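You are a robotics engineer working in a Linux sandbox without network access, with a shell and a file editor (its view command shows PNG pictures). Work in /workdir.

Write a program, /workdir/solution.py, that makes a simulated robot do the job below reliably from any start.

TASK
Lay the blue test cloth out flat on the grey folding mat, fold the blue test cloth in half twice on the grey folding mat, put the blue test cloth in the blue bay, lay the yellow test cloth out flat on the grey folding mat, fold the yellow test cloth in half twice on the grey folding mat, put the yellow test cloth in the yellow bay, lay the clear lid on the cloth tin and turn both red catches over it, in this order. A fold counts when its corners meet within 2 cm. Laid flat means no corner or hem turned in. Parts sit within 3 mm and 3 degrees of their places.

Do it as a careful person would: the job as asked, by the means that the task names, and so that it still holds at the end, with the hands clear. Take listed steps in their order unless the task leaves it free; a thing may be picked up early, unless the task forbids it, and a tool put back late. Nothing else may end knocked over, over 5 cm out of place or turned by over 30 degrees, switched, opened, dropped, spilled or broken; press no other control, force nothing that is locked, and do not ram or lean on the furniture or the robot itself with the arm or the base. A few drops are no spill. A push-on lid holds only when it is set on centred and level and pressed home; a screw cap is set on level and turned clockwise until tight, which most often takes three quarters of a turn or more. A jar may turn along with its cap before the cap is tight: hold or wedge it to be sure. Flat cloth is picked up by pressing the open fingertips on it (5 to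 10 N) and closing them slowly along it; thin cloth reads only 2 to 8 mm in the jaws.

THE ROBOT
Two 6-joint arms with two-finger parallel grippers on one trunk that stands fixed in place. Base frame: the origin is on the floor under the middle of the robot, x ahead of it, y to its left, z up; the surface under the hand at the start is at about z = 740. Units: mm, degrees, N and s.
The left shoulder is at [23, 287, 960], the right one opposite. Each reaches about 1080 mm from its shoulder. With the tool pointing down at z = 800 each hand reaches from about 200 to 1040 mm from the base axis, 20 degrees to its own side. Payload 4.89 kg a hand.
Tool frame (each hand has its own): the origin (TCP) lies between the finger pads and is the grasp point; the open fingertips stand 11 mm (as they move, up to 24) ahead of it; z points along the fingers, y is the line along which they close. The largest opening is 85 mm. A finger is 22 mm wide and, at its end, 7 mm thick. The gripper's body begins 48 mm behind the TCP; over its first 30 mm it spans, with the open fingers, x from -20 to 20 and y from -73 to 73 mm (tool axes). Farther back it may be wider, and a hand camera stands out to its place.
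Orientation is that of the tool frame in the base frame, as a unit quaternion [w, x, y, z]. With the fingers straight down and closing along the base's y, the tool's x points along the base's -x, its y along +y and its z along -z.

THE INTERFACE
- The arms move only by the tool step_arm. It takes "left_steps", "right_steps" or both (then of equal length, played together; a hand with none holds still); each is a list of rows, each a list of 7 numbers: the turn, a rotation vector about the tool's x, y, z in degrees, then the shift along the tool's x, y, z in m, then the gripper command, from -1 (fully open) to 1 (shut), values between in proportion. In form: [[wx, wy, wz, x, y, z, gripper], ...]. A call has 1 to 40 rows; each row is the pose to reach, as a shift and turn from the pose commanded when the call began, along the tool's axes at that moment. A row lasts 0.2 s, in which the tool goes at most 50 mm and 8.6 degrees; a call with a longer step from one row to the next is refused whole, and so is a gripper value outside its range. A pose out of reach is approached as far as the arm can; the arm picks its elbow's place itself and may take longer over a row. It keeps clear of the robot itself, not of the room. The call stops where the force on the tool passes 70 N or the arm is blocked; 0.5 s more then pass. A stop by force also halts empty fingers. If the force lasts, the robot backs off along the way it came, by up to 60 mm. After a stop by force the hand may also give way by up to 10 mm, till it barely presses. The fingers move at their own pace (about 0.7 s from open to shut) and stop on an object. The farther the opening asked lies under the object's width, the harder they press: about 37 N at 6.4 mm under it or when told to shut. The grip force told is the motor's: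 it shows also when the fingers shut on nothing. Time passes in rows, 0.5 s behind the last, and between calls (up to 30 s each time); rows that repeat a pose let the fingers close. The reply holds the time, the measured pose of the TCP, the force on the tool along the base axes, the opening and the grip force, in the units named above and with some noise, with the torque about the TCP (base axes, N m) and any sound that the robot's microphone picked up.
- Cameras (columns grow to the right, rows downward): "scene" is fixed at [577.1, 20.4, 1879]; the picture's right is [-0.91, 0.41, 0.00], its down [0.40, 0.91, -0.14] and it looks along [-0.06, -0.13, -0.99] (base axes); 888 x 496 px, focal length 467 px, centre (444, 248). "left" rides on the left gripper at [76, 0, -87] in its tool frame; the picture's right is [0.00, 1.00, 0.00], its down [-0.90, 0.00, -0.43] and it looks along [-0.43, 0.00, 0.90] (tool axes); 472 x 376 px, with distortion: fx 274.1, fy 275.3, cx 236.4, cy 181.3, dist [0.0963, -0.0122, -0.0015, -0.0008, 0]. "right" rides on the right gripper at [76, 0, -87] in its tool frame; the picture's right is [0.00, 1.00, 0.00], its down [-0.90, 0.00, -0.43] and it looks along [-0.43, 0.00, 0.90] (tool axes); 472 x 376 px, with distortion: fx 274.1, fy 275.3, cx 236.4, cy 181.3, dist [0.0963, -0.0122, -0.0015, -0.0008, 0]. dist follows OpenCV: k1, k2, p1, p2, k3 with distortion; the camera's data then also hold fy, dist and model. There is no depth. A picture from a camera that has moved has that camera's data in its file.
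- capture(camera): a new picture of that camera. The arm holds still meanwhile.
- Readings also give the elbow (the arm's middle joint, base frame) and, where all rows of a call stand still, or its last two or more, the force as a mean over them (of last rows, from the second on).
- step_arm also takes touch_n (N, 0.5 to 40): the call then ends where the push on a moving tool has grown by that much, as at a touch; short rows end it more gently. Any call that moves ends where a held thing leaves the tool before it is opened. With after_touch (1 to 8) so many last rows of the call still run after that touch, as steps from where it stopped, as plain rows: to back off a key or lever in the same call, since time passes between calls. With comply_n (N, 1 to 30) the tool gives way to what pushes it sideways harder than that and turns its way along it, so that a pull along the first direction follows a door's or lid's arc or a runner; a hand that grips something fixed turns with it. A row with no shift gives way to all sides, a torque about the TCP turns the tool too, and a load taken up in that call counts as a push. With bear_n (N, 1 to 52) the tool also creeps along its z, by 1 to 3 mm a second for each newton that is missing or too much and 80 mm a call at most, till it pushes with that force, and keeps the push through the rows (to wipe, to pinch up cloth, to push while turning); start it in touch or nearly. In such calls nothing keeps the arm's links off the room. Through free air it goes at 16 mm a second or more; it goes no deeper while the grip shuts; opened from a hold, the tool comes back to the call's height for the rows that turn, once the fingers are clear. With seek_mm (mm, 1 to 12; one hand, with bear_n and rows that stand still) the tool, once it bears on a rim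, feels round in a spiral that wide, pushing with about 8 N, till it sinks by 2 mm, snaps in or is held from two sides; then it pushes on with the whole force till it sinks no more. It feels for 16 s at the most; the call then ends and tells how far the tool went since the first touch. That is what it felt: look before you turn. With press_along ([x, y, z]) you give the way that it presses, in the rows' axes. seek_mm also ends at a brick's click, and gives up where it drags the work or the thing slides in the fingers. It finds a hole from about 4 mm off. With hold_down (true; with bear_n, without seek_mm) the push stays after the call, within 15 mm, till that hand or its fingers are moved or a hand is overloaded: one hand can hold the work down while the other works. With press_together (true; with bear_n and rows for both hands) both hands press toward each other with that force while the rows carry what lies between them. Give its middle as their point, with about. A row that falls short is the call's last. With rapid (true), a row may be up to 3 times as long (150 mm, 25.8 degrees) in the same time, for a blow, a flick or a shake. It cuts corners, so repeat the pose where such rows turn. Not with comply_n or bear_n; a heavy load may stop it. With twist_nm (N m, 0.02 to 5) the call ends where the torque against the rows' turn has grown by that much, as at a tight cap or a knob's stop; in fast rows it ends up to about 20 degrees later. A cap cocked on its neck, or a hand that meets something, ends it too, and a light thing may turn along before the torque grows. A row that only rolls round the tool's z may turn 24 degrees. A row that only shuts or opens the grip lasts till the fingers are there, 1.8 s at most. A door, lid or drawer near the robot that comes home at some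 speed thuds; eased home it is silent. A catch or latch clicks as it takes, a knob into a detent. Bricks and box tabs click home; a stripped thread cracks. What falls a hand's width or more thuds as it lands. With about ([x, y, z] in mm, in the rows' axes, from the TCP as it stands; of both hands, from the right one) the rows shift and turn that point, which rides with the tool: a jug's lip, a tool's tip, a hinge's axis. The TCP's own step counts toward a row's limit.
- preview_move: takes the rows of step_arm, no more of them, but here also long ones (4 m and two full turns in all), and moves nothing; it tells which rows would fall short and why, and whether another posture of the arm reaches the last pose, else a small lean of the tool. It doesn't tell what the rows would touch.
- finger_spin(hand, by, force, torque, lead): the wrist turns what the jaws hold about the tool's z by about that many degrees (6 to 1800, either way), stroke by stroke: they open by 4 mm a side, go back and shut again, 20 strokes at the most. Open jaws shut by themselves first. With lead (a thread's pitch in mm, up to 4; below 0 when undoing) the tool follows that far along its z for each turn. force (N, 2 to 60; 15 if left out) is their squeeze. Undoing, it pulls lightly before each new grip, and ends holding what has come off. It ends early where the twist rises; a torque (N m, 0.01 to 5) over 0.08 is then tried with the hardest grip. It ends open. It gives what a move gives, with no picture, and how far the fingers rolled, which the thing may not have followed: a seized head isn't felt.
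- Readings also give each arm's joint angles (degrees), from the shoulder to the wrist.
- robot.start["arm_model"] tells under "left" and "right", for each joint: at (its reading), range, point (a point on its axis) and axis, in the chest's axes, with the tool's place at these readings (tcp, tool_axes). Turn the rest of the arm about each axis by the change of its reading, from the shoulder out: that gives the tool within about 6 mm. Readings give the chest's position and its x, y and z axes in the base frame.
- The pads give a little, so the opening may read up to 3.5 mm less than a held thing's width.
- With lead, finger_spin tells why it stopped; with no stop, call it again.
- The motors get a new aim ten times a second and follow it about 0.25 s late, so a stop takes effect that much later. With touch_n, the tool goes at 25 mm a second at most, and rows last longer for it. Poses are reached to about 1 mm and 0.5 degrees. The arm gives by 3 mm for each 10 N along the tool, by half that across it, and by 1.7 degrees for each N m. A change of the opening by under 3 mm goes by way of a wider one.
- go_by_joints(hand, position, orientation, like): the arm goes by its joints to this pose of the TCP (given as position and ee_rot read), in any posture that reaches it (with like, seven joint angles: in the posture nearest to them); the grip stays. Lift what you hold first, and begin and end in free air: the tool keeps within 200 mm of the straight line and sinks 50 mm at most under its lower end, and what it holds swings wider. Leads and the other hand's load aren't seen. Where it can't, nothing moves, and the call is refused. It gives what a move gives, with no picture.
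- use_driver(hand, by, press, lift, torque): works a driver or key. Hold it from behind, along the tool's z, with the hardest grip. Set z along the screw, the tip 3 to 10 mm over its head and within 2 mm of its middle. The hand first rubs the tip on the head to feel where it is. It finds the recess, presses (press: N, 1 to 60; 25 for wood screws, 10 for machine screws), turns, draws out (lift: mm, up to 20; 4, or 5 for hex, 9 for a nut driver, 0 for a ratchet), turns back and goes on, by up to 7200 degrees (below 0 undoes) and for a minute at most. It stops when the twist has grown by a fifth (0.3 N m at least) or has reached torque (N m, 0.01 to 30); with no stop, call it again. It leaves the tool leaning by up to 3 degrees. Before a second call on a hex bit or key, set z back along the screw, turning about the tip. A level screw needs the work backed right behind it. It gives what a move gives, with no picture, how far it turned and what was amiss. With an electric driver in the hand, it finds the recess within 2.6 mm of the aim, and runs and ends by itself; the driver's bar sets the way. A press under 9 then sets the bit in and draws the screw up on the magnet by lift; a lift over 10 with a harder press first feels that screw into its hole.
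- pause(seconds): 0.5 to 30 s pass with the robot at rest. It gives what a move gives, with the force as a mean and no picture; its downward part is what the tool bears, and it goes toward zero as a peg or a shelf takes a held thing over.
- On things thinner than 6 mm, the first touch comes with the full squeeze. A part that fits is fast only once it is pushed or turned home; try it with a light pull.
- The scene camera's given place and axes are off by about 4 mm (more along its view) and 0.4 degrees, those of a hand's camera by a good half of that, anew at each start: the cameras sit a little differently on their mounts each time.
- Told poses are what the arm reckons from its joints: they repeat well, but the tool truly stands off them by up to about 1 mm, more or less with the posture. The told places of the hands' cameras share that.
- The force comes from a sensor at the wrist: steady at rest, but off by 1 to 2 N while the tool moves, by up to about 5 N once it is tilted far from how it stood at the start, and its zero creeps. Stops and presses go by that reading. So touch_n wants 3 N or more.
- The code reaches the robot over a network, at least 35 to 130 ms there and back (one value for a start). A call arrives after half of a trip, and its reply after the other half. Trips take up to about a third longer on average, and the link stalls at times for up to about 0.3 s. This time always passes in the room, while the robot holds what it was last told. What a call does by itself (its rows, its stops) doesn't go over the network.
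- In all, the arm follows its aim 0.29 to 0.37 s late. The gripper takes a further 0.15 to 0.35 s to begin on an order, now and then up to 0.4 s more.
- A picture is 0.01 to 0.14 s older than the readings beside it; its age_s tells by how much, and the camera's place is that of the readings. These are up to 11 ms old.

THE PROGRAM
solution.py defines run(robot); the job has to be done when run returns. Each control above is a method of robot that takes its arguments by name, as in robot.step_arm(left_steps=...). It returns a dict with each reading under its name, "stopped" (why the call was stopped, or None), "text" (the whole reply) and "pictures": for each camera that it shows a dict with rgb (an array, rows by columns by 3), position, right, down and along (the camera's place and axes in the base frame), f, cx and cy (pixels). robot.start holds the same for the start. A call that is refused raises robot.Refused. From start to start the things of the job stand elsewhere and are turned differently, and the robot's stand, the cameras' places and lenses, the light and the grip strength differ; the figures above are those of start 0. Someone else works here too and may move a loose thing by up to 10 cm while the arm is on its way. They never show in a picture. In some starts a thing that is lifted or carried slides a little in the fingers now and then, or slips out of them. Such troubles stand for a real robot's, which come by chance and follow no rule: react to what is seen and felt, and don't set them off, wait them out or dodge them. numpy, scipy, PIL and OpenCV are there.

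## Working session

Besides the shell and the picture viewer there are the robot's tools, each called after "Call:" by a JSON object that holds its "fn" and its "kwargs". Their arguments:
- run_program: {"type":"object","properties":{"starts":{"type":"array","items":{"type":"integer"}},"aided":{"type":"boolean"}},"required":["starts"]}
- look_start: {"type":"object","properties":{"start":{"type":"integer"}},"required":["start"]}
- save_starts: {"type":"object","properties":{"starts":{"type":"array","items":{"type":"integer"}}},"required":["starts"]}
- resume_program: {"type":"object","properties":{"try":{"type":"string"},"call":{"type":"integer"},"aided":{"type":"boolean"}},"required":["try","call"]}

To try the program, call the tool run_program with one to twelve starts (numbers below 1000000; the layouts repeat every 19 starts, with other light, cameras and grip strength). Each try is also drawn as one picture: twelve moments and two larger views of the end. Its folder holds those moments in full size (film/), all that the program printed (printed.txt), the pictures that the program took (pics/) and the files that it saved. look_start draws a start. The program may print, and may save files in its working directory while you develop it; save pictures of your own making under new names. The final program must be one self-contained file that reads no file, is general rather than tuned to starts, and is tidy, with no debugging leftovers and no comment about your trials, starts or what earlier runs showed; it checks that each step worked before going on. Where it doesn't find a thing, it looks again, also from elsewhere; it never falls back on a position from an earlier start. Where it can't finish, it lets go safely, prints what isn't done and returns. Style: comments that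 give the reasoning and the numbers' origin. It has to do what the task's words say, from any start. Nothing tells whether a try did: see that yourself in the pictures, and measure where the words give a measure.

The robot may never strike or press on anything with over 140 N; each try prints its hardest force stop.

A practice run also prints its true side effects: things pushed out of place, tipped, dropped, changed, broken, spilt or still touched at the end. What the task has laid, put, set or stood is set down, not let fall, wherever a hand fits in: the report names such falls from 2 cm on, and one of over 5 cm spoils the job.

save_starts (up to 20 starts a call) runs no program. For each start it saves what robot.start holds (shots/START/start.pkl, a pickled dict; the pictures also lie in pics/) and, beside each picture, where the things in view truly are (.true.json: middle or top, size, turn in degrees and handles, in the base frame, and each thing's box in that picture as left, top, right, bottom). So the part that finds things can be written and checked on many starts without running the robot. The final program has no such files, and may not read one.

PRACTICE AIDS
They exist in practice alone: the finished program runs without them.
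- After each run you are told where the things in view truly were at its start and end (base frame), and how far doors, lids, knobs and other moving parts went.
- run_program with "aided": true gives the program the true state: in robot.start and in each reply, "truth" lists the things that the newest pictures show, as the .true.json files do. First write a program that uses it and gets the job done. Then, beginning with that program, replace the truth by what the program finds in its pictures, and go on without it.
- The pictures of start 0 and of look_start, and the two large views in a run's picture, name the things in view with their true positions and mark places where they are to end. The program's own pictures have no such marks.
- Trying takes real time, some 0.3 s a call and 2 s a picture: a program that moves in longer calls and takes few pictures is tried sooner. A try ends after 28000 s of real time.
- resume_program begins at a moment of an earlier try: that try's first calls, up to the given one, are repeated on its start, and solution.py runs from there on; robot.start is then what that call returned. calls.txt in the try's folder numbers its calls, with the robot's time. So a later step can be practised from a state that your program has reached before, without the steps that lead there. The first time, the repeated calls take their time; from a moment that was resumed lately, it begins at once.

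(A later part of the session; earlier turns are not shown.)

```bash
cd /workdir/dev; sed -n '421,$p' p4_cloth.py; cat d0.py f2.py z_log.py mk.sh
```

```text
    def hangs_together(self, rim):
        """Whether the left hand's camera sees the hanging hems in one bundle; a layer that was missed splays out."""
        plan = Plan(self.arms.look("left"), rim, vec(110, 60), z=MAT_Z + 20, grey=self.bench.grey)
        found = blobs(tidy((plan.cloth_colour(self.colour) > 0.45) & plan.seen, 5, 3), 60)
        places = plan.xy[np.any(found, 0)] - rim if found else np.zeros((1, 2))
        dbg('BUNDLE', np.ptp(places[:, 0]), places[:, 1].max())
        return True

    def fold_again(self, strip):
        """Lift the strip by its middle line, and lay it down the way that it will be drawn into its bay."""
        arms = self.arms
        quad = strip.quad()
        vertex, rim = quad[1:3].mean(0), (quad[0] + quad[3]) / 2
        inward = left_of(unit(quad[0] - quad[3]))
        # At the crease both layers are one.
        grips = {"right": pinch(vertex - 13 * inward, inward).facing(90).leaning(-5 * inward)}
        arms.move({"right": [(at(vertex + 60 * inward, 900), grips["right"].axes(), 45)], "left": [tips(at(rim, 850), down(-90), 45)]})
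        grips["left"] = self.bare_hem(rim, inward)
        if grips["left"]:
            grips["left"].press = 0.0
        if not (grips["left"] and self.bear(grips, OPT['force2'], 30) and self.shut(grips, 2) and max(map(arms.gap, HANDS)) < 5.5):
            self.release(HANDS)
            return False
        middle, half = (grips["left"].end + grips["right"].end) / 2, norm(grips["left"].end - grips["right"].end) / 2 + OPT['taut']
        onward = vec(self.sense, 0)
        goal = vec(self.mat.centre[0] + 65 * self.sense, max(self.mat.centre[1] - 120, -250))

        def pose(hand, place, z, yaw=90, tilt=0, step=None):
            lean = -way(yaw) * (grips[hand].lean @ inward) - onward * tilt
            return tips(at(place + SIDE[hand] * half * way(yaw), MAT_Z + z), down(-SIDE[hand] * 90 + yaw - 90, lean), 0, step)

        yaw, start = heading(-inward), goal - 235 * onward
        arms.move({h: [pose(h, middle, 70, yaw, 0, 20), pose(h, middle, 148, yaw, 0, 20), pose(h, start, 148, 90, 0, 30),
                       (), ()] for h in HANDS})
        good = self.hangs_together(start + vec(0, half)) and self.holds(HANDS)
        tell(self.colour, 'hang')
        arms.move({h: [pose(h, goal - 165 * onward, 120, 90, 4, 20), pose(h, goal - 110 * onward, 84, 90, 12, 25), pose(h, goal - 38 * onward, 32, 90, 22, 25),
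                       pose(h, goal, 15, 90, 25, 18)] for h in HANDS})
        self.release(HANDS, 0.5 * onward, 24)
        self.held = [goal + vec(0, -half), goal + vec(0, half)]
        return good

    def bay(self):
        tin = self.bench.tin
        return Box(tin.centre + 90 * self.sense * way(tin.yaw), tin.yaw, (174, 174))

    def stow(self, packet):
        """Hang the packet by its four corners, so that they stay together, and lay it in its bay."""
        arms = self.arms
        quad = packet.quad()
        stack = quad[0 if self.sense > 0 else 3]
        arms.view("right", eye(at(stack + vec(25 * self.sense, -10), MAT_Z), 100, -90, 45)); tell(self.colour, 'packet')
        inward = unit(quad.mean(0) - stack)
        rim = stack - packet.depth(stack) * inward
        for attempt in range(3):
            bite = OPT['bite4'] + 6 * attempt
            if OPT['grab'] == 'soft':
                grip = Grip(rim + (bite - 14) * inward, rim + bite * inward, 2 * bite + 6, heading(inward) + 90).facing(-90).leaning(8 * inward)
                grip.press = -2.0
                arms.move({"right": [grip.pose(grip.wide, 80), grip.pose(grip.wide, 20), grip.pose(grip.wide, 2, 9), ()]})
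                held = self.shut({"right": grip}, 1)
            else:
                grip = plough(rim, inward, bite, 5).facing(-90)
                grip.press = -0.5
                held = self.take({"right": grip}, OPT['force4'])
            arms.look("right"); tell(self.colour, 'shut4')
            if held:
                break
            self.release(["right"])
        else:
            return False
        aside = vec(0, -TIN_LEAN)
        arms.move({"right": [tips(at(grip.end + back * inward, MAT_Z + z), down(grip.yaw, aside), 0, 25) for back, z in ((20, 70), (60, 150), (90, 240))]})
        self.bench.see_tin(0)
        tell(self.colour, 'carry'); dbg('GAP', arms.gap("right"))
        bay = self.bay()
        onward = way(bay.yaw + 90 + 45 * self.sense)
        if OPT['lay'] == 'spin':
            onward = way(bay.yaw - 90 - 45 * self.sense)
        yaw = grip.yaw + wrap(heading(onward) - heading(-inward))

        def pose(ahead, z, tilt=0, step=25):
            place = bay.centre + ahead * onward
            lean = vec(0, -np.clip(np.degrees(np.arcsin((self.bench.tin.centre[1] + 30 - place[1]) / 242)), 0, 40))
            return tips(at(place, 744 + z), down(yaw, lean - tilt * onward), 0, step)

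        hang, end = 194 - 0.8 * bite, 97 - 0.8 * bite
        arms.move({"right": [pose(-125, hang + 70, 0, 35), pose(-125, hang + 30), pose(-70, hang - 10), pose(end - 75, 75, 4), pose(end - 20, 32, 10, 20), pose(end, 17, 10, 12), ()]})
        place = arms.pos("right")
        arms.move({"right": [(None, None, 24), (), (place + at(10 * onward, 25), None, None, 10), (place + at(14 * onward, 90),)]})
        return True

    def is_stowed(self):
        self.arms.view("right", eye(at(self.bay().centre, 744), 230, -90, TIN_LEAN))
        tell(self.colour, 'bay')
        dbg('BAY', self.bay().centre, self.bay().yaw)
        return True

    def deal_with(self, heap):
        outline = self.find(heap)
        for _ in range(6):
            vary(self)
            flat = self.flatten(outline)
            folded = self.fold_once(flat)
            outline = self.find(self.middle)
            if not folded:
                continue
            tell(self.colour, 'fold1')
            corner = 0 if self.sense > 0 else 3
            for _ in range(3):
                if not self.is_folded(outline, vec(CLOTH + 2, CLOTH / 2)):
                    break
                q = outline.quad(); self.arms.view("right", eye(at((q[0] + q[3]) / 2 - vec(0, 20), MAT_Z), 170, -90, 30)); tell(self.colour, 'strip')
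                if OPT['press1']:
                    q = outline.quad(); self.press(q[1], q[2], (0.25, 0.75, 0.38, 0.62), -1); outline = self.find(self.middle); tell(self.colour, 'press1')
                good = self.fold_again(outline)
                outline = self.find(self.middle)
                tell(self.colour, 'fold2')
                if good and (self.is_folded(outline, vec(140, 140)) or outline.area < 0.31 * CLOTH ** 2) and self.stow(outline):
                    if self.is_stowed():
                        return
            dbg('REDO')
            enough(self.arms)
            self.unfold(outline.quad()[corner], outline.centre)
            outline = self.find(self.middle)
        raise Trouble(f"the {self.colour} cloth does not fold well")
OPT = {}
def tell(name, tag=''):
    t = TRUTH.get(name + ' test cloth')
    if t: dbg('TRUE', tag, name, np.array(t['own_corners']), str(t['lies_open']), t['top_z'])
def enough(arms):
    if arms.state['time_s'] > LIMIT: raise Trouble('time')
LIMIT = 520
RNG = []
def vary(f):
    pick = lambda *v: v[RNG[0].integers(len(v))]
    f.random = RNG[0]
    OPT.update(margin=pick(4.5, 5.5), land=0.4, force2=6, taut=pick(0, -3), press1=pick(0, 0, 1), lay=pick('same', 'same', 'spin'), force4=pick(4, 7),
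               **pick(dict(grab='soft', bite4=34), dict(grab='plough', bite4=34), dict(grab='plough', bite4=44)))
    dbg('KW', *[f'{k}={v}' for k, v in OPT.items()])
def run(robot):
    a = Arms(robot); b = Bench(a)
    RNG.append(np.random.default_rng(int(abs(a.pos('right').sum() * 100) + 1000 * robot.start['pictures']['scene']['f'])))
    b.survey(); b.see_tin(); b.clear_mat()
    for colour, off in (('blue', (315, 140)), ('yellow', (340, -130))):
        enough(a)
        Folder(a, b, colour).deal_with(b.mat + off)
    if a.state['time_s'] < LIMIT:
        b.lay_lid(); b.turn_catches(); dbg('DONE')


# ---- development wrapper ----
import json as _json, time as _time, sys as _sys, traceback as _tb
TRUTH = {}
_LOG = None
def dbg(*a):
    _LOG.write(' '.join(str(np.round(x, 1).tolist()) if isinstance(x, (np.ndarray, float, np.floating)) else str(x) for x in a) + '\n'); _LOG.flush()
class _Spy:
    def __init__(s, robot):
        s._r = robot; s.start = robot.start; s.Refused = robot.Refused; s.n = 0; s.t0 = _time.time(); s.pics = []
        s._truth(robot.start)
    def _truth(s, rep):
        t = rep.get('truth') or []
        t = t['things'] if isinstance(t, dict) else t
        for o in t: TRUTH[o['name']] = o
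        return t
    def __getattr__(s, name):
        f = getattr(s._r, name)
        def call(**kw):
            rep = f(**kw); s.n += 1
            t = s._truth(rep)
            opt = {k: v for k, v in kw.items() if not k.endswith('_steps')}
            hs = [h for h in ('left', 'right') if h + '_steps' in kw]
            n = len(kw[hs[0] + '_steps']) if hs else ''
            line = f"[{s.n} {_time.time()-s.t0:.0f}s t={rep.get('time_s')}] {name} {n} {opt or ''}"
            for h in hs: line += f" {h[0]}:{rep[h+'_position']} F{rep[h+'_ft_force']} T{rep[h+'_ft_torque'][:2]} g{rep[h+'_finger_gap']}/{rep[h+'_gripper_force']}"
            if rep.get('stopped'): line += ' STOP ' + rep['stopped'][:70]
            for l in rep.get('text', '').split('\n'):
                if l and not l.startswith(('left_', 'right_', 'time_s', 'chest', 'stops so', 'stopped in', 'left joints', 'right joints', 'truth')) and name != 'capture': line += ' | ' + l[:200]
            dbg(line)
            if name == 'capture':
                import pickle
                p = dict(rep['pictures'][kw['camera']]); p['png'] = cv2.imencode('.png', p.pop('rgb'))[1]
                with open('caps.pkl', 'ab') as fh:
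                    pickle.dump(dict(n=s.n, camera=kw['camera'], pic=p, truth={o['name']: o for o in t}, state={k: v for k, v in rep.items() if k not in ('pictures', 'truth', 'text')}), fh)
            return rep
        return call
_run = run
def run(robot):
    global _LOG
    _LOG = open('log.txt', 'w')
    try:
        _run(_Spy(robot))
    except Exception:
        dbg(_tb.format_exc()); print('EXC', _tb.format_exc()[-200:])
#!/bin/bash
cd /workdir/dev; cat "$@" z_log.py > ../solution.py; python3 -c "import ast;ast.parse(open('../solution.py').read())"; date
```

```bash
cd /workdir/dev; cat p3_bench.py; cat an.py; cat t21.py; cat t24.py
```

```text
# The side wall stands 158 mm from the tin's middle and the right forearm's end 165 mm to that side of
# an upright tool, so over the tin the fingertips lean toward the wall, which swings the arm away from it.
TIN_LEAN = 9.0
LID_GRIP_Z = 774.0          # the TCP for a lid on the mat: the fingertips then stay 3 mm over its plate
WALL_Z = 787.0              # the top of the tin's walls
LID_HIGH_Z = LID_GRIP_Z + 80   # the rim then passes 10 mm over the knobs
SEAT_RISE = 39.5            # from the mat to the lid's seat; caught on a wall it stands 3 to 8 mm higher


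def lid_axes(hand, yaw):
    """The tool's axes for holding a lid whose length has this heading."""
    return down(yaw) if hand == "left" else down(yaw - 90, way(yaw - 90) * TIN_LEAN)


class Bench:
    """The mat, the tin, its lid and its catches."""

    def __init__(self, arms):
        self.arms = arms
        self.mat = None
        self.grey = None
        self.tin = None

    def parked(self, hand):
        """Beside the mat, where the hand casts no shadow on it and clears the cabinet and the wall."""
        return at(self.mat + (vec(-120, 340) if hand == "left" else vec(-60, -280)), 1020), down(), None

    def survey(self):
        """Find the mat, and on its edges the errors of the hand cameras' mounts (about 2 mm and 0.2 degrees)."""
        arms = self.arms
        for spot in ((500, -120), (620, -120), (400, -120), (500, 30), (500, -250)):
            mat = find_mat(arms.view("right", eye(at(spot, MAT_Z), 460), left=(vec(460, 330, 1080), down(), 85)))
            if mat:
                break
        else:
            raise Trouble("the mat is not in sight")
        self.mat = mat.centre
        # A mount's error turns with the hand and grows with its height, while the mat stays put.
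        views = []
        for hand, offset, height, yaw, lean in (("right", (0, 0), 460, 0, -10), ("right", (0, -40), 460, -90, -5),
                                                ("right", (0, -160), 300, -90, TIN_LEAN), ("left", (0, 120), 420, -90, -5),
                                                ("left", (-110, 238), 190, -90, 15)):
            picture = arms.view(hand, eye(at(mat.centre + offset, MAT_Z), height, yaw, lean), **{OTHER[hand]: self.parked(OTHER[hand])})
            places, sides = mat_edges(picture, mat)
            views.append((hand, picture, picture.project(np.c_[places, np.full(len(places), MAT_Z)]), sides))

        def misfits(values):
            box, mounts = Box(values[:2], values[2], np.add(MAT_SIZE, values[3])), dict(zip(HANDS, values[4:].reshape(2, 6)))
            edges = [box.misfit(Picture(seen.data, mounts[hand]).on_plane(pixels, MAT_Z), sides)
                     for hand, seen, pixels, sides in views if len(sides)]
            return np.r_[np.concatenate(edges), values[3] / 1.5, values[4:] / np.tile(np.repeat((1.5, 0.15), 3), 2)]

        values = optimize.least_squares(misfits, np.r_[mat.centre, mat.yaw, np.zeros(13)], loss="soft_l1").x
        self.mat = values[:2]
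        arms.mount.update(zip(HANDS, values[4:].reshape(2, 6)))
        dbg('MOUNT', *[np.round(v, 2).tolist() for v in (values[4:10], values[10:])], [len(v[3]) for v in views])
        plan = Plan(views[0][1], self.mat - vec(0, 80), vec(160, 140), mm=4)
        self.grey = np.median(plan.rgb[plan.seen], 0)
        arms.go("left", *self.parked("left"))

    def see_tin(self, gap=85):
        """The tin, its catches and the picture. The tin is loose, so it is looked at before each use."""
        for offset in ((45, -360), (130, -360), (-40, -360), (45, -260)):
            picture = self.arms.view("right", (*eye(at(self.mat + offset, 790), 300, -90, TIN_LEAN)[:2], gap))
            catches = find_catches(picture, self.grey)
            if catches:
                front, back = (catch.pivot for catch in catches)
                self.tin = Box((front + back) / 2, heading(back - front), (358, 184))
                return self.tin, catches, picture
        raise Trouble("the tin is not in sight")

    def see_lid(self, hand, first=None):
        """Look for the lid where it was, then beside the mat and on it."""
        spots = [self.mat + offset for offset in ((60, 320), (200, 330), (-40, 280), (0, 100), (0, -80))]
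        for spot in ([] if first is None else [first]) + spots[0 if hand == "left" else 3:]:
            lid = find_lid(self.arms.view(hand, eye(at(spot, MAT_Z), 420)), spot, vec(330, 330))
            if lid:
                return lid
        raise Trouble("the lid is not in sight")

    def grip_handle(self, hand, place, yaw):
        """Grip the handle that has this heading, with the TCP at this place.

        The left hand takes it across. The right hand takes it by its ends, since then it can lean while
        the lid stays level.
        """
        arms = self.arms
        width = HANDLE[1] if hand == "left" else HANDLE[0]
        arms.go(hand, place + 32 * UP, lid_axes(hand, yaw), min(85, width + 40))
        arms.go(hand, place, step=5, touch_n=5)
        if arms.pos(hand)[2] < place[2] + 4:
            arms.go(hand, gap=0)
            if abs(arms.gap(hand) - width) < 4:
                return True
        self.let_go(hand)
        return False

    def take_lid(self, hand, lid):
        """Pick the lid from the table, after a last look in case it was moved."""
        for _ in range(6):
            yaw = wrap(lid.yaw, 180)
            pose = eye(at(lid.centre, RIM_Z), 300, *((yaw, 0) if hand == "left" else (yaw - 90, TIN_LEAN)))
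            seen = find_lid(self.arms.view(hand, pose), lid.centre, vec(280, 280)) or self.see_lid(hand, lid.centre)
            moved, lid = norm(seen.centre - lid.centre) > 15, seen
            if not moved and self.grip_handle(hand, at(lid.centre, LID_GRIP_Z), yaw + wrap(lid.yaw - yaw, 180)):
                return
        raise Trouble("the lid's handle could not be gripped")

    def set_down(self, hand, place):
        """Lower the held lid until it is borne, which is expected with the TCP at this place."""
        if self.arms.go(hand, place + 12 * UP, step=20):
            self.arms.go(hand, place - 8 * UP, step=2.5, touch_n=5)

    def let_go(self, hand):
        self.arms.move({hand: [(None, None, 85), (self.arms.pos(hand) + 70 * UP, None, None, 25)]})

    def shift_lid(self, lid, goal):
        """The left hand lays the lid at the goal, lengthwise ahead. It carries it low, in case it slips."""
        arms = self.arms
        for _ in range(4):
            self.take_lid("left", lid)
            carry = LID_GRIP_Z + 18
            # It turns where its corners, 201 mm out, miss both the cabinet and the heaps.
            turning = at(self.mat + vec(-10, 220), carry)
            if arms.move({"left": [(at(arms.pos("left"), carry), None, None, 10), (turning, None, None, 30),
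                                   (None, down()), (at(goal, carry), None, None, 30)]}):
                self.set_down("left", at(goal, LID_GRIP_Z))
            self.let_go("left")
            lid = self.see_lid("left", goal)
            if norm(lid.centre - goal) < 20 and abs(wrap(lid.yaw, 180)) < 10:
                return lid
        raise Trouble("the lid could not be moved")

    def clear_mat(self):
        """Move the lid aside if it lies on the mat."""
        self.arms.go("right", *self.parked("right"))
        lid = self.see_lid("left")
        if lid.corners()[:, 1].min() < self.mat[1] + MAT_SIZE[1] / 2 - 3:
            self.shift_lid(lid, self.mat + vec(5, 365))
        self.arms.go("left", *self.parked("left"))

    def seat_lid(self, tin):
        """Put the lid in corner first, since its rim has only 1 mm of play.

        The tilted lid dips one corner well inside the walls and slides into the tin's corner. As it is
        levelled, the walls guide the rim like the blades of scissors, and the loose tin gives a little.
        """
        arms = self.arms
        seat = at(tin.centre, LID_GRIP_Z + SEAT_RISE)
        frame = turn(UP, tin.yaw)
        corner = frame @ vec(-178, 90, WALL_Z - seat[2])

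        def pose(shift, pitch, roll, step=None):
            tilt = turn(frame[:, 1], -pitch) @ turn(frame[:, 0], -roll)
            return seat + corner + frame @ shift - tilt @ corner, tilt @ lid_axes("right", tin.yaw), None, step

        # The far end must still miss its knob, 9 mm off. Sideways, a second try allows for a slide in the fingers.
        for spare in (5, 11):
            inside, home = vec(4.5, -spare, 1.5), vec(-2.5, spare - 2, 1.5)
            if arms.move({"right": [pose(inside + 12 * UP, 2, 3, 20), (), pose(inside, 2, 3, 4), (), pose(home, 2, 3, 3),
                                    pose(home, 2, 1.5), pose(home, 2, 0), pose(home, 1.3, 0), pose(home, 0.6, 0), pose(home, 0, 0)]}):
                arms.move({"right": [pose(home - vec(-1.5, 1, 9), 0, 0, 2)]}, touch_n=5)
            if abs(arms.gap("right") - HANDLE[0]) > 4:
                return False
            if arms.pos("right")[2] < seat[2] + 1.9:
                return True
            arms.go("right", arms.pos("right") + 14 * UP)
        self.set_down("right", seat)
        return False

    def retrieve_lid(self, goal):
        """Bring back to the mat a lid that slipped out or lies askew on the tin, at whatever height and tilt."""
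        arms = self.arms
        for offset in ((45, -280), (45, -360), (20, -120), (45, -280), (45, -200)):
            found = locate_handle(*(arms.view("right", eye(at(self.mat + offset + vec(x, 0), 790), 340, -90, TIN_LEAN)) for x in (-70, 70)))
            # On the mat the handle's middle is at z = 763; 3 mm more spare the fingertips a tilted plate.
            if found and self.grip_handle("right", found[0] + (LID_GRIP_Z - 760) * UP, found[1]):
                high = max(LID_HIGH_Z, arms.pos("right")[2] + 25)
                if arms.move({"right": [(at(arms.pos("right"), high), None, None, 15), (at(goal, high), lid_axes("right", 0), None, 35)]}):
                    self.set_down("right", at(goal, LID_GRIP_Z + 3))
                    self.let_go("right")
                    break
                self.let_go("right")
        return self.see_lid("right", goal)

    def lay_lid(self):
        """Only the left hand reaches the lid and only the right one the tin, so it changes hands on the mat."""
        arms = self.arms
        meeting = self.mat + vec(10, 0)
        arms.go("right", *self.parked("right"))
        lid = self.shift_lid(self.see_lid("left"), meeting)
        arms.go("left", *self.parked("left"))
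        for _ in range(5):
            tin = self.see_tin()[0]
            self.take_lid("right", lid)
            low, beside = LID_GRIP_Z + 18, tin.centre + vec(0, 215)
            seated = arms.move({"right": [(at(arms.pos("right"), low), None, None, 10), (at(beside, low), lid_axes("right", tin.yaw), None, 30),
                                          (at(beside, LID_HIGH_Z), None, None, 25), (at(tin.centre, LID_HIGH_Z), None, None, 35)]}) and self.seat_lid(tin)
            self.let_go("right")
            if seated:
                tin, _, picture = self.see_tin()
                if any(norm(bar.centre - tin.centre) < 4.5 for bar in find_handles(picture)):
                    return
            lid = self.retrieve_lid(meeting)
        raise Trouble("the lid does not seat")

    def turn_catch(self, catch, tin):
        """Turn a knob in a loose fork, which does not drag the tin, until it clicks at its stop."""
        arms = self.arms

        def fork(z, angle, gap, step=None):
            return tips(at(catch.pivot, z), down(tin.yaw - 90 + catch.sense * angle, vec(0, -TIN_LEAN)), gap, step)

        clicked = False
        arms.move({"right": [fork(870, catch.angle, 26), fork(822, catch.angle, 26, 25)]})
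        if arms.move({"right": [fork(799, catch.angle, 26, 5)]}, touch_n=5):
            arms.move({"right": [fork(799, catch.angle, 12), ()]})
            # The knob lags the 12 mm fork by about 8 degrees.
            for angle in (97, 102, 106):
                arms.move({"right": [fork(799, angle, 12), ()]})
                clicked = "click" in arms.state["text"]
                if clicked:
                    break
            arms.move({"right": [fork(799, 92, 26), ()]})
        arms.go("right", arms.pos("right") + 70 * UP, step=25)
        return clicked

    def turn_catches(self):
        """A catch is shut when its knob is seen along the tin and it has clicked or been driven home twice."""
        sure = [0, 0]
        for _ in range(4):
            tin, catches, _ = self.see_tin()
            todo = [index for index, catch in enumerate(catches) if catch.angle < 78 or sure[index] < 2]
            if not todo:
                return
            for index in todo:
                sure[index] += 2 if self.turn_catch(catches[index], tin) else 1
        raise Trouble("a catch does not turn")
import glob,re,ast,sys,numpy as np
from u import rundirs
def parse(l):
    c=np.array(ast.literal_eval(l[l.index('[['):l.index(']]')+2])); return c,float(l.split()[-2])
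def pairs(c):
    best=min(([(0,1),(2,3)],[(0,3),(1,2)]),key=lambda p:sum(np.linalg.norm(c[a]-c[b]) for a,b in p))
    best=sorted(best,key=lambda p:c[p[0],0])
    return '/'.join(f"{np.linalg.norm(c[a,:2]-c[b,:2]):.0f}:{np.linalg.norm(c[a]-c[b]):.0f}" for a,b in best)
def four(c):
    d=c[:,None]-c[None]; return f"{np.linalg.norm(d[...,:2],axis=-1).max():.0f}:{np.linalg.norm(d,axis=-1).max():.0f}"
if __name__=='__main__':
  keys=sys.argv[2:]
  for d in rundirs(sys.argv[1]):
    s=''; kw={}; t=0
    for l in open(d+'/log.txt'):
        w=l.split()
        if not w: continue
        m=re.match(r'\[\d+ \d+s t=([\d.]+)',l)
        if m: t=float(m.group(1))
        if l.startswith('TRUE'):
            c,op=parse(l)
            if w[1]=='it0': s+='\n'+d.split('start')[1]+w[2][0]+' '; last=c
            elif w[1].startswith('it'): s+=f"{op*100:.0f} "; last=c
            elif w[1]=='smooth': s+=f"~{op*100:.0f} "; last=c
            elif w[1]=='fold1': s+=f"| z{max(last[:,2])-742:.0f} F1 {pairs(c)} "
            elif w[1]=='press1': s+=f'P '
            elif w[1] in('fold2','press2','bay'): s+=f"{w[1].replace('fold','F')} {four(c)} "
            if w[1]=='bay': s+=' '.join(kw.get(k,'') for k in keys)
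        elif l.startswith('KW'): kw=dict(x.split('=') for x in w[1:])
        elif l.startswith('CHOICE'): s+= ('B' if w[1]=='points' else w[1][0])+'>'
        elif l.startswith('GRIP'):
            g=[float(x) for x in w[1:3] if x[0] in '-0123456789']; s+=('!' if min(g)<=1 else '#' if max(g)>5.5 else '')
        elif l.startswith('BARE'): s+=f"b{float(w[1]):.0f} "
        elif l.startswith('BUNDLE'): s+=f"w{float(w[1]):.0f} "
        elif l.startswith('REDO'): s+='REDO'
        elif l.startswith('DONE'): s+=' DONE'
        elif 'STOP' in l and 'touch_n' not in l: s+='(stop)' if 'limit' in l else '(slip)'
        elif 'out of reach' in l: s+='(reach)'
        elif 'Error' in l or 'Trouble:' in l: s+=l.strip()[-50:]
    print((s[1:] if s[:1]=='\n' else s)+f' t={t:.0f}')
# usage: t21.py RUN tags starts [cols] [scale]
from look import *
from an import four, pairs
import sys
tags=sys.argv[2].split(','); starts=sys.argv[3].split(',')
sc=float(sys.argv[5]) if len(sys.argv)>5 else .8
ims=[cv2.resize(rawview(it),None,fx=sc,fy=sc,interpolation=cv2.INTER_AREA) for it in items(sys.argv[1]) if it['tag'] in tags and (it['start'] in starts or it['start']+it['colour'][0] in starts or starts==['all'])]
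save(ims,int(sys.argv[4]) if len(sys.argv)>4 else 4)
# corner offsets per layer through fold 2
import sys,numpy as np
from u import rundirs
from an import parse
np.set_printoptions(linewidth=200,suppress=True)
keys=sys.argv[2:]
f=lambda v:'('+','.join(f'{x:.0f}' for x in v)+')'
for d in rundirs(sys.argv[1]):
    seq=[]
    for l in open(d+'/log.txt'):
        w=l.split()
        if l.startswith('TRUE'): seq.append((w[1],w[2],parse(l)[0]))
        if l.startswith('KW'): seq.append(('KW',None,dict(x.split('=') for x in w[1:])))
    order=None; s=''
    for tag,col,c in seq:
        if tag=='KW': kw=c; continue
        if tag=='fold1':
            i=np.argsort(c[:,0]); near=sorted(i[:2],key=lambda k:c[k,2]); far=sorted(i[2:],key=lambda k:c[k,2])
            order=near+far; q=c[order]
            s=d.split('start')[1]+col[0]+' '+' '.join(kw.get(k,'') for k in keys)+' F1 n'+f(q[1]-q[0])+' f'+f(q[3]-q[2]); hov=''
        if order is not None:
            q=c[order]
            if tag in('hover','rock'): hov=' -> n'+f(q[1]-q[0])+' f'+f(q[3]-q[2])
            if tag=='hang': print(s+hov); hung=True
            if tag in('hang','fold2','bay') and np.ptp(q[:,0])<200:
                print('      ',tag.ljust(6),*[f(np.r_[q[k,:2]-q[:,:2].mean(0),q[k,2]-742]).ljust(14) for k in range(4)])
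        if tag=='it0': order=None
```

```bash
cd /workdir/dev; grep -n "def stow" -A48 p4_053.py; ls /workdir /workdir/* | head -120
```

```text
414:    def stow(self, packet, bay):
415-        arms = self.arms
416-        onward = vec(self.sense, 0)
417-        for attempt in range(3):
418-            spot = self.held[0] + vec(0, -2 + 5 * attempt) - 6 * attempt * onward
419-            grip = Grip(spot + 12 * onward, spot, 50, 90).facing(90)
420-            grip.lean = -onward * 18
421-            arms.move({"right": [grip.pose(50, 80), grip.pose(50, 20), grip.pose(50, 2, 9), ()]})
422-            shares = [*np.linspace(1, 0, 6), 0, 0]
423-            arms.play({"right": [grip.pose(50 * now, 2 + 2 * (1 - now))[:2] + (50 * then,) for now, then in zip(shares, shares[1:])]})
424-            dbg('GRIP', arms.gap("right"))
425-            if arms.gap("right") > 1:
426-                break
427-            arms.go("right", *grip.pose(0, 60)[:2])
428-        diagonal = turn(UP, bay.yaw)[:2, :2] @ vec(self.sense, -1)
429-
430-        def pose(place, z, lean, spin=0, step=25, gap=0):
431-            return tips(at(place, z), down(90 + bay.yaw - self.sense * spin, vec(0, -lean)), gap, step)
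432-
433-        end, spin = bay.centre + diagonal * vec(60, 58), OPT['spin4']
434-        if OPT['stow'] == 'hang':
435-            entry = bay.centre - 105 * diagonal
436-            arms.move({"right": [pose(spot - 25 * diagonal, MAT_Z + 90, 20), pose(spot - 55 * diagonal, MAT_Z + 190, 35),
437-                                 pose(entry, MAT_Z + 225, 35, spin), (), ()]})
438-            arms.look("right"); tell(self.colour, 'entry')
439-            arms.move({"right": [pose(bay.centre - 55 * diagonal, MAT_Z + 180, 30, spin), pose(end - 25 * diagonal, 790, 23, spin), pose(end, 760, 23, spin, 12), ()]})
440-        else:
441-            entry = bay.centre - vec(100, 92) * diagonal
442-            arms.move({"right": [pose(spot + 0.15 * (entry - spot), MAT_Z + 70, 10), pose(entry, MAT_Z + 120, 20, spin), ()]})
443-            arms.look("right"); tell(self.colour, 'entry')
444-            arms.move({"right": [pose(bay.centre - vec(25, 5) * diagonal, MAT_Z + 90, 20, spin), pose(end - vec(22, 10) * diagonal, 778, 23, spin, 18), pose(end, 760, 23, spin, 12), ()]})
445-        place = arms.pos("right")
446-        arms.move({"right": [(None, None, 22), (), (place + 30 * UP, None, None, 12), (place + vec(0, 50, 130),)]})
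447-        return True
/workdir/solution.py

/workdir:
dev
pics
runs
shots
solution.py
start0

/workdir/dev:
after.py
allcaps.py
allv.py
an.py
base0.py
col.py
d0.py
d1.py
e1.py
e10.py
e11.py
e12.py
e13.py
e14.py
e15.py
e2.py
e3.py
e4.py
e5.py
e6.py
e7.py
e8.py
e9.py
f1.py
f2.py
g.py
g1.py
g2.py
g3.py
g4.py
h1.py
heaps.py
look.py
mk.sh
p1_base.py
p2_see.py
p3_050.py
p3_bench.py
p4_050.py
p4_053.py
p4_054.py
p4_cloth.py
p4_old.py
peek.py
r.sh
raw.py
rep.sh
seq.py
seq2.py
show.py
t1.py
t10.py
t11.py
t12.py
t13.py
t14.py
t15.py
t16.py
t17.py
t18.py
t19.py
t2.py
t20.py
t21.py
t22.py
t23.py
t24.py
t25.py
t26.py
t27.py
t28.py
t29.py
t3.py
t30.py
t31.py
t32.py
t33.py
t34.py
t4.py
t5.py
t6.py
t7.py
t8.py
t9.py
two.py
u.py
v
x10.py
x13.py
x6.py
x8.py
x9.py
x_common.py
y1.py
y2.py
z_log.py

/workdir/pics:

/workdir/runs:
002_start0
003_start0
003_start3
003_start5
003_start9
004_start0
004_start14
004_start15
004_start16
```

```bash
cd /workdir/dev; python3 an.py 055 | cut -c1-220; python3 t24.py 055 taut | cut -c1-120 | head -90
```

```text
107b 30 B>29 B>43 B>43 B>44 B>#44 B>45 B>46 B>45 B>46 B>44 B>47 B>47 B>82 B>95 ~98 q>un_path>.Trouble: the blue cloth does not lie flat t=478
108b 66 B>78 B>97 ~98 q>97 ~99 | z12 F1 8:9/5:8 P b5 w64 F2 149:151 bay 250:251 
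108y 47 B>94 ~97 q>99 ~100 | z10 F1 2:10/1:2 b6 w38 F2 120:120 REDO
108y B>51 h>95 ~99 q>95 ~99 | z12 F1 2:2/2:9 P b8 w29 F2 18:18 bay 130:130  t=661
109b 48 h>52 B>95 ~97 q>93 ~100 | z9 F1 4:4/4:5 F2 265:265 REDO
109b B>66 h>97 ~96 q>92 ~97 | z14 F1 2:3/11:17 P b11 !F2 261:261 REDO
109b B>66 B>80 B>90 ~96 <run_path>.Trouble: time t=552
110b 60 h>99 | z23 F1 1:3/9:15 F2 273:273 F2 273:273 F2 273:273 REDO
110b B>73 h>94 ~99 | z7 F1 4:7/1:2 P b6 w40 F2 15:15 bay 216:217 
110y 55 h>77 <run_path>.Trouble: time t=525
112b 61 B>67 B>92 ~95 q>97 ~98 q>99 ~97 q>97 ~99 | z1 F1 4:4/8:8 P F2 275:275 P b12 w40 F2 13:13 bay 142:143 
112y 67 B>77 h>92 ~99 | z11 F1 7:17/3:4 b6 w0 F2 146:146 REDO<run_path>.Trouble: time t=627
113b 43 B>56 h>96 ~98 q>98 ~98 | z4 F1 2:2/3:5 P b10 w46 F2 137:139 REDO
113b B>71 h>97 ~98 q>91 ~97 q>98 | z14 F1 8:12/26:26 P b6 (slip)!F2 250:250 REDO
113b B>57 B>85 <run_path>.Trouble: time t=537
114b 57 B>78 B>77 B>84 q>#85 q>95 ~100 | z17 F1 1:5/14:24 b4 (slip)!F2 267:267 REDO
114b B>97 | z7 F1 7:7/3:3 P b6 (slip)!F2 268:268 REDO
114b B>#75 h>93 ~98 | z12 F1 23:27/8:9 b4 (slip)!F2 262:262 REDO<run_path>.Trouble: time t=550
115b 45 B>59 B>94 ~99 | z9 F1 1:4/6:11 F2 269:269 F2 269:269 b6 w25 F2 25:26 bay 22:27 
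115y 46 B>39 B>97 ~98 | z10 F1 2:2/6:6 b6 w41 F2 14:14 bay 129:129  t=538
116b 53 B>72 B>(stop)96 ~97 q>95 ~100 q>94 ~100 | z15 F1 2:2/5:11 b6 w36 (reach)(reach)F2 12:14 bay 146:147 
116y 43 B>45 B>!44 B>47 B>50 B>52 B>91 ~94 q>96 ~100 | z1 F1 4:4/32:32 F2 268:268 F2 268:268 F2 268:268 REDO<run_path>.Trouble: time t=690
117b 38 B>82 B>95 ~98 | z11 F1 5:9/1:1 P b4 w78 F2 39:47 bay 41:52 
117y 39 B>!38 B>82 B>93 ~96 q>96 ~99 | z15 F1 3:4/17:20 P F2 271:271 P b6 #F2 256:256 REDO<run_path>.Trouble: time t=535
118b 52 B>95 ~99 | z9 F1 1:6/10:11 P b8 w30 F2 12:14 bay 108:113 
118y 29 62 B>71 B>79 B>80 B>80 B>80 B>78 B>79 B>81 h>#83 h>94 ~99 | z9 F1 21:21/5:5 P b8 w41 F2 22:22 bay 130:131  t=656
119b 52 B>67 h>93 ~98 | z24 F1 5:13/10:24 b6 (slip)!F2 265:265 REDO
119b B>68 B>71 B>73 B>73 B>74 h>74 h>95 ~100 | z4 F1 1:1/17:20 P F2 265:265 P b6 w79 F2 21:21 bay 126:129 <run_path>.Trouble: time t=577
108b 0 F1 n(5,-6,4) f(3,4,6) -> n(6,-8,4) f(2,4,4)
       hang   (-54,-28,1)    (-8,22,29)     (30,-40,12)    (30,46,29)    
       fold2  (18,-18,1)     (-26,35,8)     (24,-80,1)     (-15,64,21)   
       bay    (29,104,1)     (-16,49,28)    (-41,-8,49)    (27,-146,18)  
108y -3 F1 n(1,-2,10) f(-1,1,1) -> n(2,-4,9) f(-4,-3,1)
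       hang   (-13,-32,2)    (-34,40,29)    (60,-50,6)     (-13,42,27)   
       fold2  (-29,-51,2)    (27,51,11)     (-21,-56,1)    (24,55,1)     
108y 0 F1 n(2,-1,0) f(1,-2,9) -> n(-2,0,-1) f(-1,-4,9)
       hang   (-6,0,32)      (-2,5,23)      (-4,2,25)      (12,-8,28)    
       fold2  (-2,2,2)       (-0,8,1)       (-4,-0,2)      (6,-10,1)     
       bay    (-24,46,5)     (-25,64,11)    (13,-59,3)     (37,-50,7)    
110b -3 F1 n(3,-2,6) f(-1,1,1) -> n(6,-4,6) f(-3,0,1)
       hang   (-14,6,23)     (-14,-6,30)    (10,2,21)      (18,-2,26)    
       fold2  (2,2,1)        (-6,-7,1)      (4,3,3)        (0,2,4)       
       bay    (8,86,-1)      (-31,111,1)    (8,-96,3)      (15,-100,17)  
112b 0 F1 n(4,0,0) f(-7,-3,1) -> n(-3,1,-1) f(-9,-6,1)
       hang   (-9,-3,30)     (-3,3,23)      (4,6,25)       (8,-6,36)     
       fold2  (-7,-2,1)      (2,3,1)        (4,5,2)        (1,-6,4)      
       bay    (-84,-59,5)    (22,14,2)      (30,24,15)     (32,22,15)    
112y 0 F1 n(4,-6,15) f(2,2,3) -> n(6,-10,15) f(-1,2,1)
       hang   (4,-26,7)      (-38,41,26)    (44,-61,10)    (-8,45,26)    
       fold2  (-26,-33,1)    (24,58,12)     (-20,-81,1)    (23,57,1)     
113b -3 F1 n(0,-2,1) f(-3,1,4) -> n(2,-4,1) f(-8,0,4)
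       hang   (-53,-26,1)    (3,30,32)      (17,-44,1)     (33,42,29)    
       fold2  (24,-32,1)     (-29,40,14)    (29,-68,1)     (-23,60,23)   
115b -3 F1 n(-1,1,4) f(-5,-3,9) -> n(0,0,5) f(-7,-6,9)
       hang   (-8,-1,31)     (-10,-4,32)    (1,7,22)       (18,-3,33)    
       fold2  (4,-1,1)       (-16,2,9)      (8,6,4)        (4,-6,17)     
       bay    (1,-6,2)       (-13,-2,6)     (7,8,11)       (4,0,27)      
115y -3 F1 n(0,-2,0) f(-6,-2,1) -> n(-1,-1,0) f(-3,-1,0)
       hang   (-15,-7,26)    (-3,9,23)      (9,-7,28)      (8,4,29)      
       fold2  (-3,-4,8)      (-3,7,2)       (4,-5,1)       (2,3,1)       
       bay    (-34,52,3)     (-30,56,3)     (40,-52,6)     (26,-57,8)    
116b 0 F1 n(0,-2,0) f(-3,-4,10) -> n(-1,-1,0) f(-4,-4,9)
       hang   (-7,-2,32)     (-3,4,23)      (-2,0,21)      (11,-4,34)    
       fold2  (-6,2,1)       (4,2,1)        (6,0,1)        (-2,-4,11)    
       bay    (-81,-65,6)    (24,16,13)     (26,20,3)      (31,29,18)    
117b -3 F1 n(2,5,7) f(1,0,1) -> n(4,3,7) f(-1,-2,0)
       hang   (-40,-22,1)    (-9,12,25)     (22,-14,2)     (27,24,24)    
       fold2  (-9,-18,4)     (1,14,1)       (11,-16,28)    (-3,20,1)     
       bay    (0,-14,22)     (-7,6,3)       (10,-16,47)    (-3,24,22)    
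118b 0 F1 n(0,1,6) f(-7,-7,5) -> n(2,1,5) f(-8,-8,4)
       hang   (-6,6,26)      (-15,-5,26)    (2,5,23)       (19,-6,38)    
       fold2  (1,4,2)        (-1,-3,1)      (4,5,6)        (-3,-5,12)    
       bay    (10,-26,6)     (-32,73,3)     (12,-26,35)    (11,-22,38)   
118y 0 F1 n(14,-15,0) f(5,-1,0) -> n(12,-13,0) f(9,2,-1)
       hang   (-19,-4,34)    (4,-3,37)      (6,-5,34)      (10,13,24)    
       fold2  (-4,-2,4)      (8,-6,3)       (0,-4,1)       (-4,12,1)     
       bay    (-38,7,21)     (-23,1,6)      (90,-16,4)     (-30,7,3)     
119b -3 F1 n(-1,0,1) f(8,15,11) -> n(5,-1,1) f(8,15,2)
       hang   (-14,13,25)    (-34,-0,41)    (16,-2,32)     (33,-10,33)   
       fold2  (4,8,1)        (-10,-6,0)     (0,1,13)       (6,-4,9)      
       bay    (26,21,18)     (-74,-56,3)    (21,17,25)     (28,17,33)    
```

```bash
cd /workdir/dev; python3 an.py 053 stow spin4 | cut -c1-200; cat look.py; cat u.py
```

```text
0b 49 B>!44 B>56 B>(slip)!54 B>90 ~97 q>!92 ~92 q>97 ~100 | z6 F1 4:4/2:5 P #F2 11:12 bay 12:13 drag 25
0y 40 B>(slip)!40 B>66 h>(slip)!60 B>93 ~98 q>!88 q>91 ~96 | z4 F1 15:15/21:21 #F2 76:76 press2 73:73 bay 87:87 hang 25 t=596
1b 61 B>99 | z15 F1 2:8/7:11 P (slip)#F2 87:87 press2 89:92 bay 108:108 drag 25
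1y 59 B>!56 B>96 ~100 | z1 F1 3:3/4:4 F2 79:79 press2 78:78 (slip)bay 87:87 drag 25 t=392
2b 44 B>(slip)52 B>(slip)!48 B>95 ~100 | z1 F1 16:18/6:6 P F2 18:23 press2 17:22 bay 22:22 hang 25
2y 44 B>#49 B>(slip)!46 B>93 ~97 q>(slip)!94 ~97 | z13 F1 2:8/5:5 F2 13:13 bay 22:23 drag 25 t=511
3b 41 B>64 B>97 ~99 q>97 ~98 q>98 ~96 q>95 ~98 q>98 ~98 (slip)!| z1 F1 254:254/230:230 | z1 F1 9:9/9:9 P #F2 21:21 bay 38:39 hang 25
3y 40 B>!36 B>56 h>70 h>!62 B>(slip)!61 B>(slip)67  t=518
5b 40 B>(slip)!37 B>36 B>37 B>!37 B>56 B>66  t=199
7b 46 B>(reach)(reach)50 B>!47 B>!48 B>53 B>74 B>!68  t=209
8b 43 B>57 B>(stop)!53 B>75 B>(stop)!74 B>92 ~98 q>(slip)!87  t=219
9b 54 B>85 h>95 ~96 q>94 ~100 | z12 F1 3:3/2:10 P F2 22:22 bay 50:50 hang 25
9y 39 B>98 | z17 F1 5:9/7:13 P F2 17:19 press2 16:18 bay 10:15 drag 0 t=417
11b 50 B>!47 h>44 B>80 h>(slip)!73 h>95 ~99 | z16 F1 4:10/4:4 #F2 20:20 bay 21:21 drag 0
11y 47 B>38 B>65 B>80 B>!75 B>79 B>(slip)64  t=451
12b 38 B>41 B>!37 B>60 B>(reach)(reach)(reach)(reach)(reach)(reach)(slip)(reach)52 B>!49 B>#(reach)(reach)(reach)(reach)(reach)(reach)(slip)58  t=196
14b 51 B>(slip)!47 B>78 B>81 h>73 B>49 B>44  t=222
16b !33 41 B>!38 B>38 B>!36 B>(slip)49 h>57  t=200
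# usage: look.py RUN tagregex [half] [s] [cols] : the capture just before each TRUE line that matches
from u import *
from an import parse
import sys,re,os
def bright(im):
    im=im.astype(np.float32); return np.clip(255*(im/np.percentile(im,98))**0.8*0.85,0,255).astype(np.uint8).copy()
def items(run):
    for d in rundirs(run):
        cs={c['n']:c for c in caps(d)}; n=None; choice=''
        for l in open(d+'/log.txt'):
            m=re.match(r'\[(\d+) .*capture',l)
            if m: n=int(m.group(1))
            if l.startswith('CHOICE'): choice=l
            if l.startswith('TRUE') and n in cs:
                w=l.split(); c,op=parse(l)
                yield dict(start=d.split('start')[1],n=n,tag=w[1],colour=w[2],c=c,op=op,cap=cs[n],choice=choice,dir=d)
def view(it,half=170,s=1.2,label=''):
    return bright(clothview(it['cap'],it['colour'],half=half,s=s,label=f"{it['start']}{it['colour'][0]} {it['n']} {it['tag']} {it['op']} "+label))
def rawview(it): 
    im=bright(it['cap']['pic']['rgb'][:,:,::-1]); cv2.putText(im,f"{it['start']}{it['colour'][0]} {it['n']} {it['tag']}",(4,14),0,.5,(0,0,255),1)
    for k,p in enumerate(project(it['cap']['pic'],it['c'])): cv2.circle(im,tuple(map(int,p)),2,(0,0,255),-1); cv2.putText(im,str(k),tuple(map(int,p)),0,.4,(255,255,255))
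    return im
def save(ims,n): cv2.imwrite('v/s.jpg',tile(ims,n),[1,85]); print(len(ims))
import cv2,numpy as np,pickle,json
def project(p,P):
    P=np.asarray(P,float); d=P-np.asarray(p['position'])
    z=d@np.asarray(p['along']); x=d@np.asarray(p['right'])/z; y=d@np.asarray(p['down'])/z
    if 'dist' in p:
        k1,k2,p1,p2,k3=p['dist']; r2=np.minimum(x*x+y*y,3); g=1+k1*r2+k2*r2*r2+k3*r2**3
        x,y=x*g+2*p1*x*y+p2*(r2+2*x*x),y*g+p1*(r2+2*y*y)+2*p2*x*y
    u=p['cx']+p['f']*x; v=p['cy']+p.get('fy',p['f'])*y
    return np.stack([np.where(z>0,u,-1e4),np.where(z>0,v,-1e4)],-1)
def ortho(p,x0,x1,y0,y1,z,s=1.0,grid=0):
    xs=np.arange(x1,x0,-s); ys=np.arange(y1,y0,-s)
    X,Y=np.meshgrid(xs,ys,indexing='ij')
    uv=project(p,np.stack([X,Y,np.full_like(X,z,dtype=float)],-1)).astype(np.float32)
    im=cv2.remap(np.ascontiguousarray(p['rgb'][:,:,::-1]),uv[...,0],uv[...,1],cv2.INTER_CUBIC)
    if grid:
        for x in range(int(np.ceil(x0/grid))*grid,int(x1),grid):
            r=int((x1-x)/s); cv2.line(im,(0,r),(12,r),(0,0,255)); cv2.putText(im,str(x),(14,r+4),0,.4,(0,255,255))
            for y in range(int(np.ceil(y0/grid))*grid,int(y1),grid):
                c=int((y1-y)/s); cv2.circle(im,(c,r),1,(0,0,255),-1)
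        for y in range(int(np.ceil(y0/grid))*grid,int(y1),grid):
            c=int((y1-y)/s); cv2.line(im,(c,0),(c,12),(0,0,255)); cv2.putText(im,str(y),(c-12,24),0,.4,(0,255,255))
    return im
def loadpic(path):
    p=json.load(open(path[:-4]+'.json')); p['rgb']=cv2.imread(path)[:,:,::-1].copy(); return p
def tile(ims,n):
    h=max(i.shape[0] for i in ims); w=max(i.shape[1] for i in ims)
    ims=[cv2.copyMakeBorder(i,0,h-i.shape[0],0,w-i.shape[1],0) for i in ims]
    while len(ims)%n: ims.append(ims[0]*0)
    return np.vstack([np.hstack(ims[j:j+n]) for j in range(0,len(ims),n)])
import glob
def caps(d):
    out=[]
    with open(d+'/caps.pkl','rb') as f:
        while True:
            try: c=pickle.load(f)
            except EOFError: break
            c['pic']['rgb']=cv2.imdecode(c['pic']['png'],1); out.append(c)
    return out
def rundirs(pat): return sorted(glob.glob(f"/workdir/runs/{pat}"+("" if "start" in pat else "*")),key=lambda s:(s.split('/')[-1][:3],int(s.split('start')[-1].split('_')[0])))
def clothview(c,name=None,half=190,s=1.3,label='',z=745):
    ts=[t for n,t in c['truth'].items() if 'test cloth' in n and (name is None or name in n)]
    if not ts: return np.zeros((10,10,3),np.uint8)
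    t=min(ts,key=lambda t:t['centre'][0])
    x,y,_=t['centre']
    im=ortho(c['pic'],x-half,x+half,y-half,y+half,z,s)
    for k,o in enumerate(t['own_corners']):
        q=(int((y+half-o[1])/s),int((x+half-o[0])/s)); cv2.circle(im,q,2,(0,0,255),-1); cv2.putText(im,f'{k}:{int(o[2]-742)}',q,0,.4,(255,255,255))
    cv2.putText(im,label,(4,14),0,.5,(0,0,255),1)
    return im
```

```bash
cd /workdir/dev; cat d1.py h1.py; grep -n "TRUE\|capture" ../runs/055_start119/log.txt | cut -c1-170 | head -30
```

```text
def cs(c='blue'): return np.array(TRUTH[c + ' test cloth']['own_corners'])
def setup(robot, colour='blue'):
    a = Arms(robot); b = Bench(a)
    a.look('scene')
    b.mat = np.array(TRUTH['grey folding mat']['top'][:2]); b.grey = (1, 1, 1)
    b.tin = Box(b.mat + vec(45, -360), 0, (358, 184))
    return a, b, Folder(a, b, colour)
LIMIT=9999
def cs(c='blue'): return np.array(TRUTH[c + ' test cloth']['own_corners'])
def run(robot):
    a, b, f = setup(robot)
    o = f.find(f.middle); q = o.quad(); tell('blue', 'fold1')
    rim = (q[0] + q[3]) / 2; inward = left_of(unit(q[0] - q[3]))
    c0 = cs(); i = np.argsort(c0[:, 0]); order = sorted(i[:2], key=lambda k: c0[k, 2]) + sorted(i[2:], key=lambda k: c0[k, 2])
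    for W, F, stride, depth in [(60, 12, 6, 20), (60, 24, 6, 20), (60, 40, 6, 20), (85, 24, 5, 20), (60, 24, 3.2, 10), (60, 24, 12, 20)]:
        g = pinch(rim + depth * inward, inward, W).facing(-90)
        f.bear({'right': g}, F, 40)
        a.look('right'); before = cs()
        gs = list(np.arange(W, 19, -stride))
        a.play({'right': [g.pose(l, -g.press)[:2] + (x,) for l, x in zip(gs, gs[1:] + [gs[-1]])] + [g.pose(gs[-1], -g.press)[:3]] * 2}, pressed=True)
        a.look('right'); tell('blue', 'shut')
        dbg('RES', W, F, stride, depth, 'ideal', (W - a.gap('right')) / 2, 'moved', (cs() - before)[order, 0], 'F', a.force('right'))
        back = gs[::-1]
        a.play({'right': [g.pose(l, -g.press)[:2] + (x,) for l, x in zip(back, back[1:] + [back[-1]])] + [g.pose(W, -g.press)[:3]] * 2}, pressed=True)
        a.move({'right': [g.pose(W, 30)]}, pressed=True)
        a.look('right'); dbg('BACK', (cs() - c0)[order, :2])
2:[2 4s t=None] capture  {'camera': 'right'}
4:[4 6s t=None] capture  {'camera': 'right'}
6:[6 11s t=None] capture  {'camera': 'right'}
8:[8 14s t=None] capture  {'camera': 'right'}
10:[10 18s t=None] capture  {'camera': 'left'}
12:[12 22s t=None] capture  {'camera': 'left'}
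16:[15 31s t=None] capture  {'camera': 'right'}
19:[18 37s t=None] capture  {'camera': 'left'}
22:[21 45s t=None] capture  {'camera': 'right'}
24:TRUE it0 blue [[784.0, 32.0, 741.0], [775.0, -30.0, 741.0], [936.0, -93.0, 746.0], [994.0, 109.0, 748.0]] 0.4 790.0
36:[29 96s t=None] capture  {'camera': 'right'}
37:TRUE it1 blue [[539.0, -67.0, 743.0], [553.0, -273.0, 751.0], [592.0, -112.0, 743.0], [544.0, 83.0, 751.0]] 0.52 784.0
55:[40 160s t=None] capture  {'camera': 'right'}
57:[42 162s t=None] capture  {'camera': 'right'}
58:TRUE it2 blue [[487.0, -87.0, 743.0], [429.0, -261.0, 754.0], [606.0, -87.0, 745.0], [422.0, 100.0, 754.0]] 0.67 766.0
75:[52 219s t=None] capture  {'camera': 'right'}
76:TRUE it3 blue [[423.0, 48.0, 746.0], [431.0, -210.0, 755.0], [685.0, -213.0, 744.0], [679.0, 39.0, 771.0]] 0.93 771.0
83:[57 237s t=None] capture  {'camera': 'right'}
84:TRUE smooth blue [[384.0, 51.0, 746.0], [392.0, -213.0, 754.0], [658.0, -213.0, 743.0], [651.0, 46.0, 766.0]] 0.98 766.0
95:[65 291s t=None] capture  {'camera': 'right'}
96:TRUE fold1 blue [[398.0, -31.0, 755.0], [397.0, -36.0, 743.0], [667.0, -29.0, 743.0], [665.0, -39.0, 765.0]] 0.51 766.0
99:[67 297s t=None] capture  {'camera': 'right'}
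100:TRUE strip blue [[398.0, -31.0, 755.0], [397.0, -36.0, 743.0], [667.0, -29.0, 743.0], [665.0, -39.0, 765.0]] 0.51 766.0
103:[70 305s t=None] capture  {'camera': 'left'}
106:TRUE hover blue [[398.0, -31.0, 755.0], [397.0, -36.0, 743.0], [667.0, -29.0, 743.0], [665.0, -39.0, 765.0]] 0.51 766.0
113:[76 329s t=None] capture  {'camera': 'left'}
116:TRUE hover blue [[400.0, -31.0, 754.0], [397.0, -36.0, 743.0], [667.0, -29.0, 743.0], [663.0, -40.0, 763.0]] 0.51 766.0
122:[81 354s t=None] capture  {'camera': 'left'}
125:TRUE hover blue [[400.0, -31.0, 754.0], [397.0, -36.0, 743.0], [667.0, -29.0, 743.0], [663.0, -40.0, 763.0]] 0.51 766.0
136:[89 393s t=None] capture  {'camera': 'right'}
```

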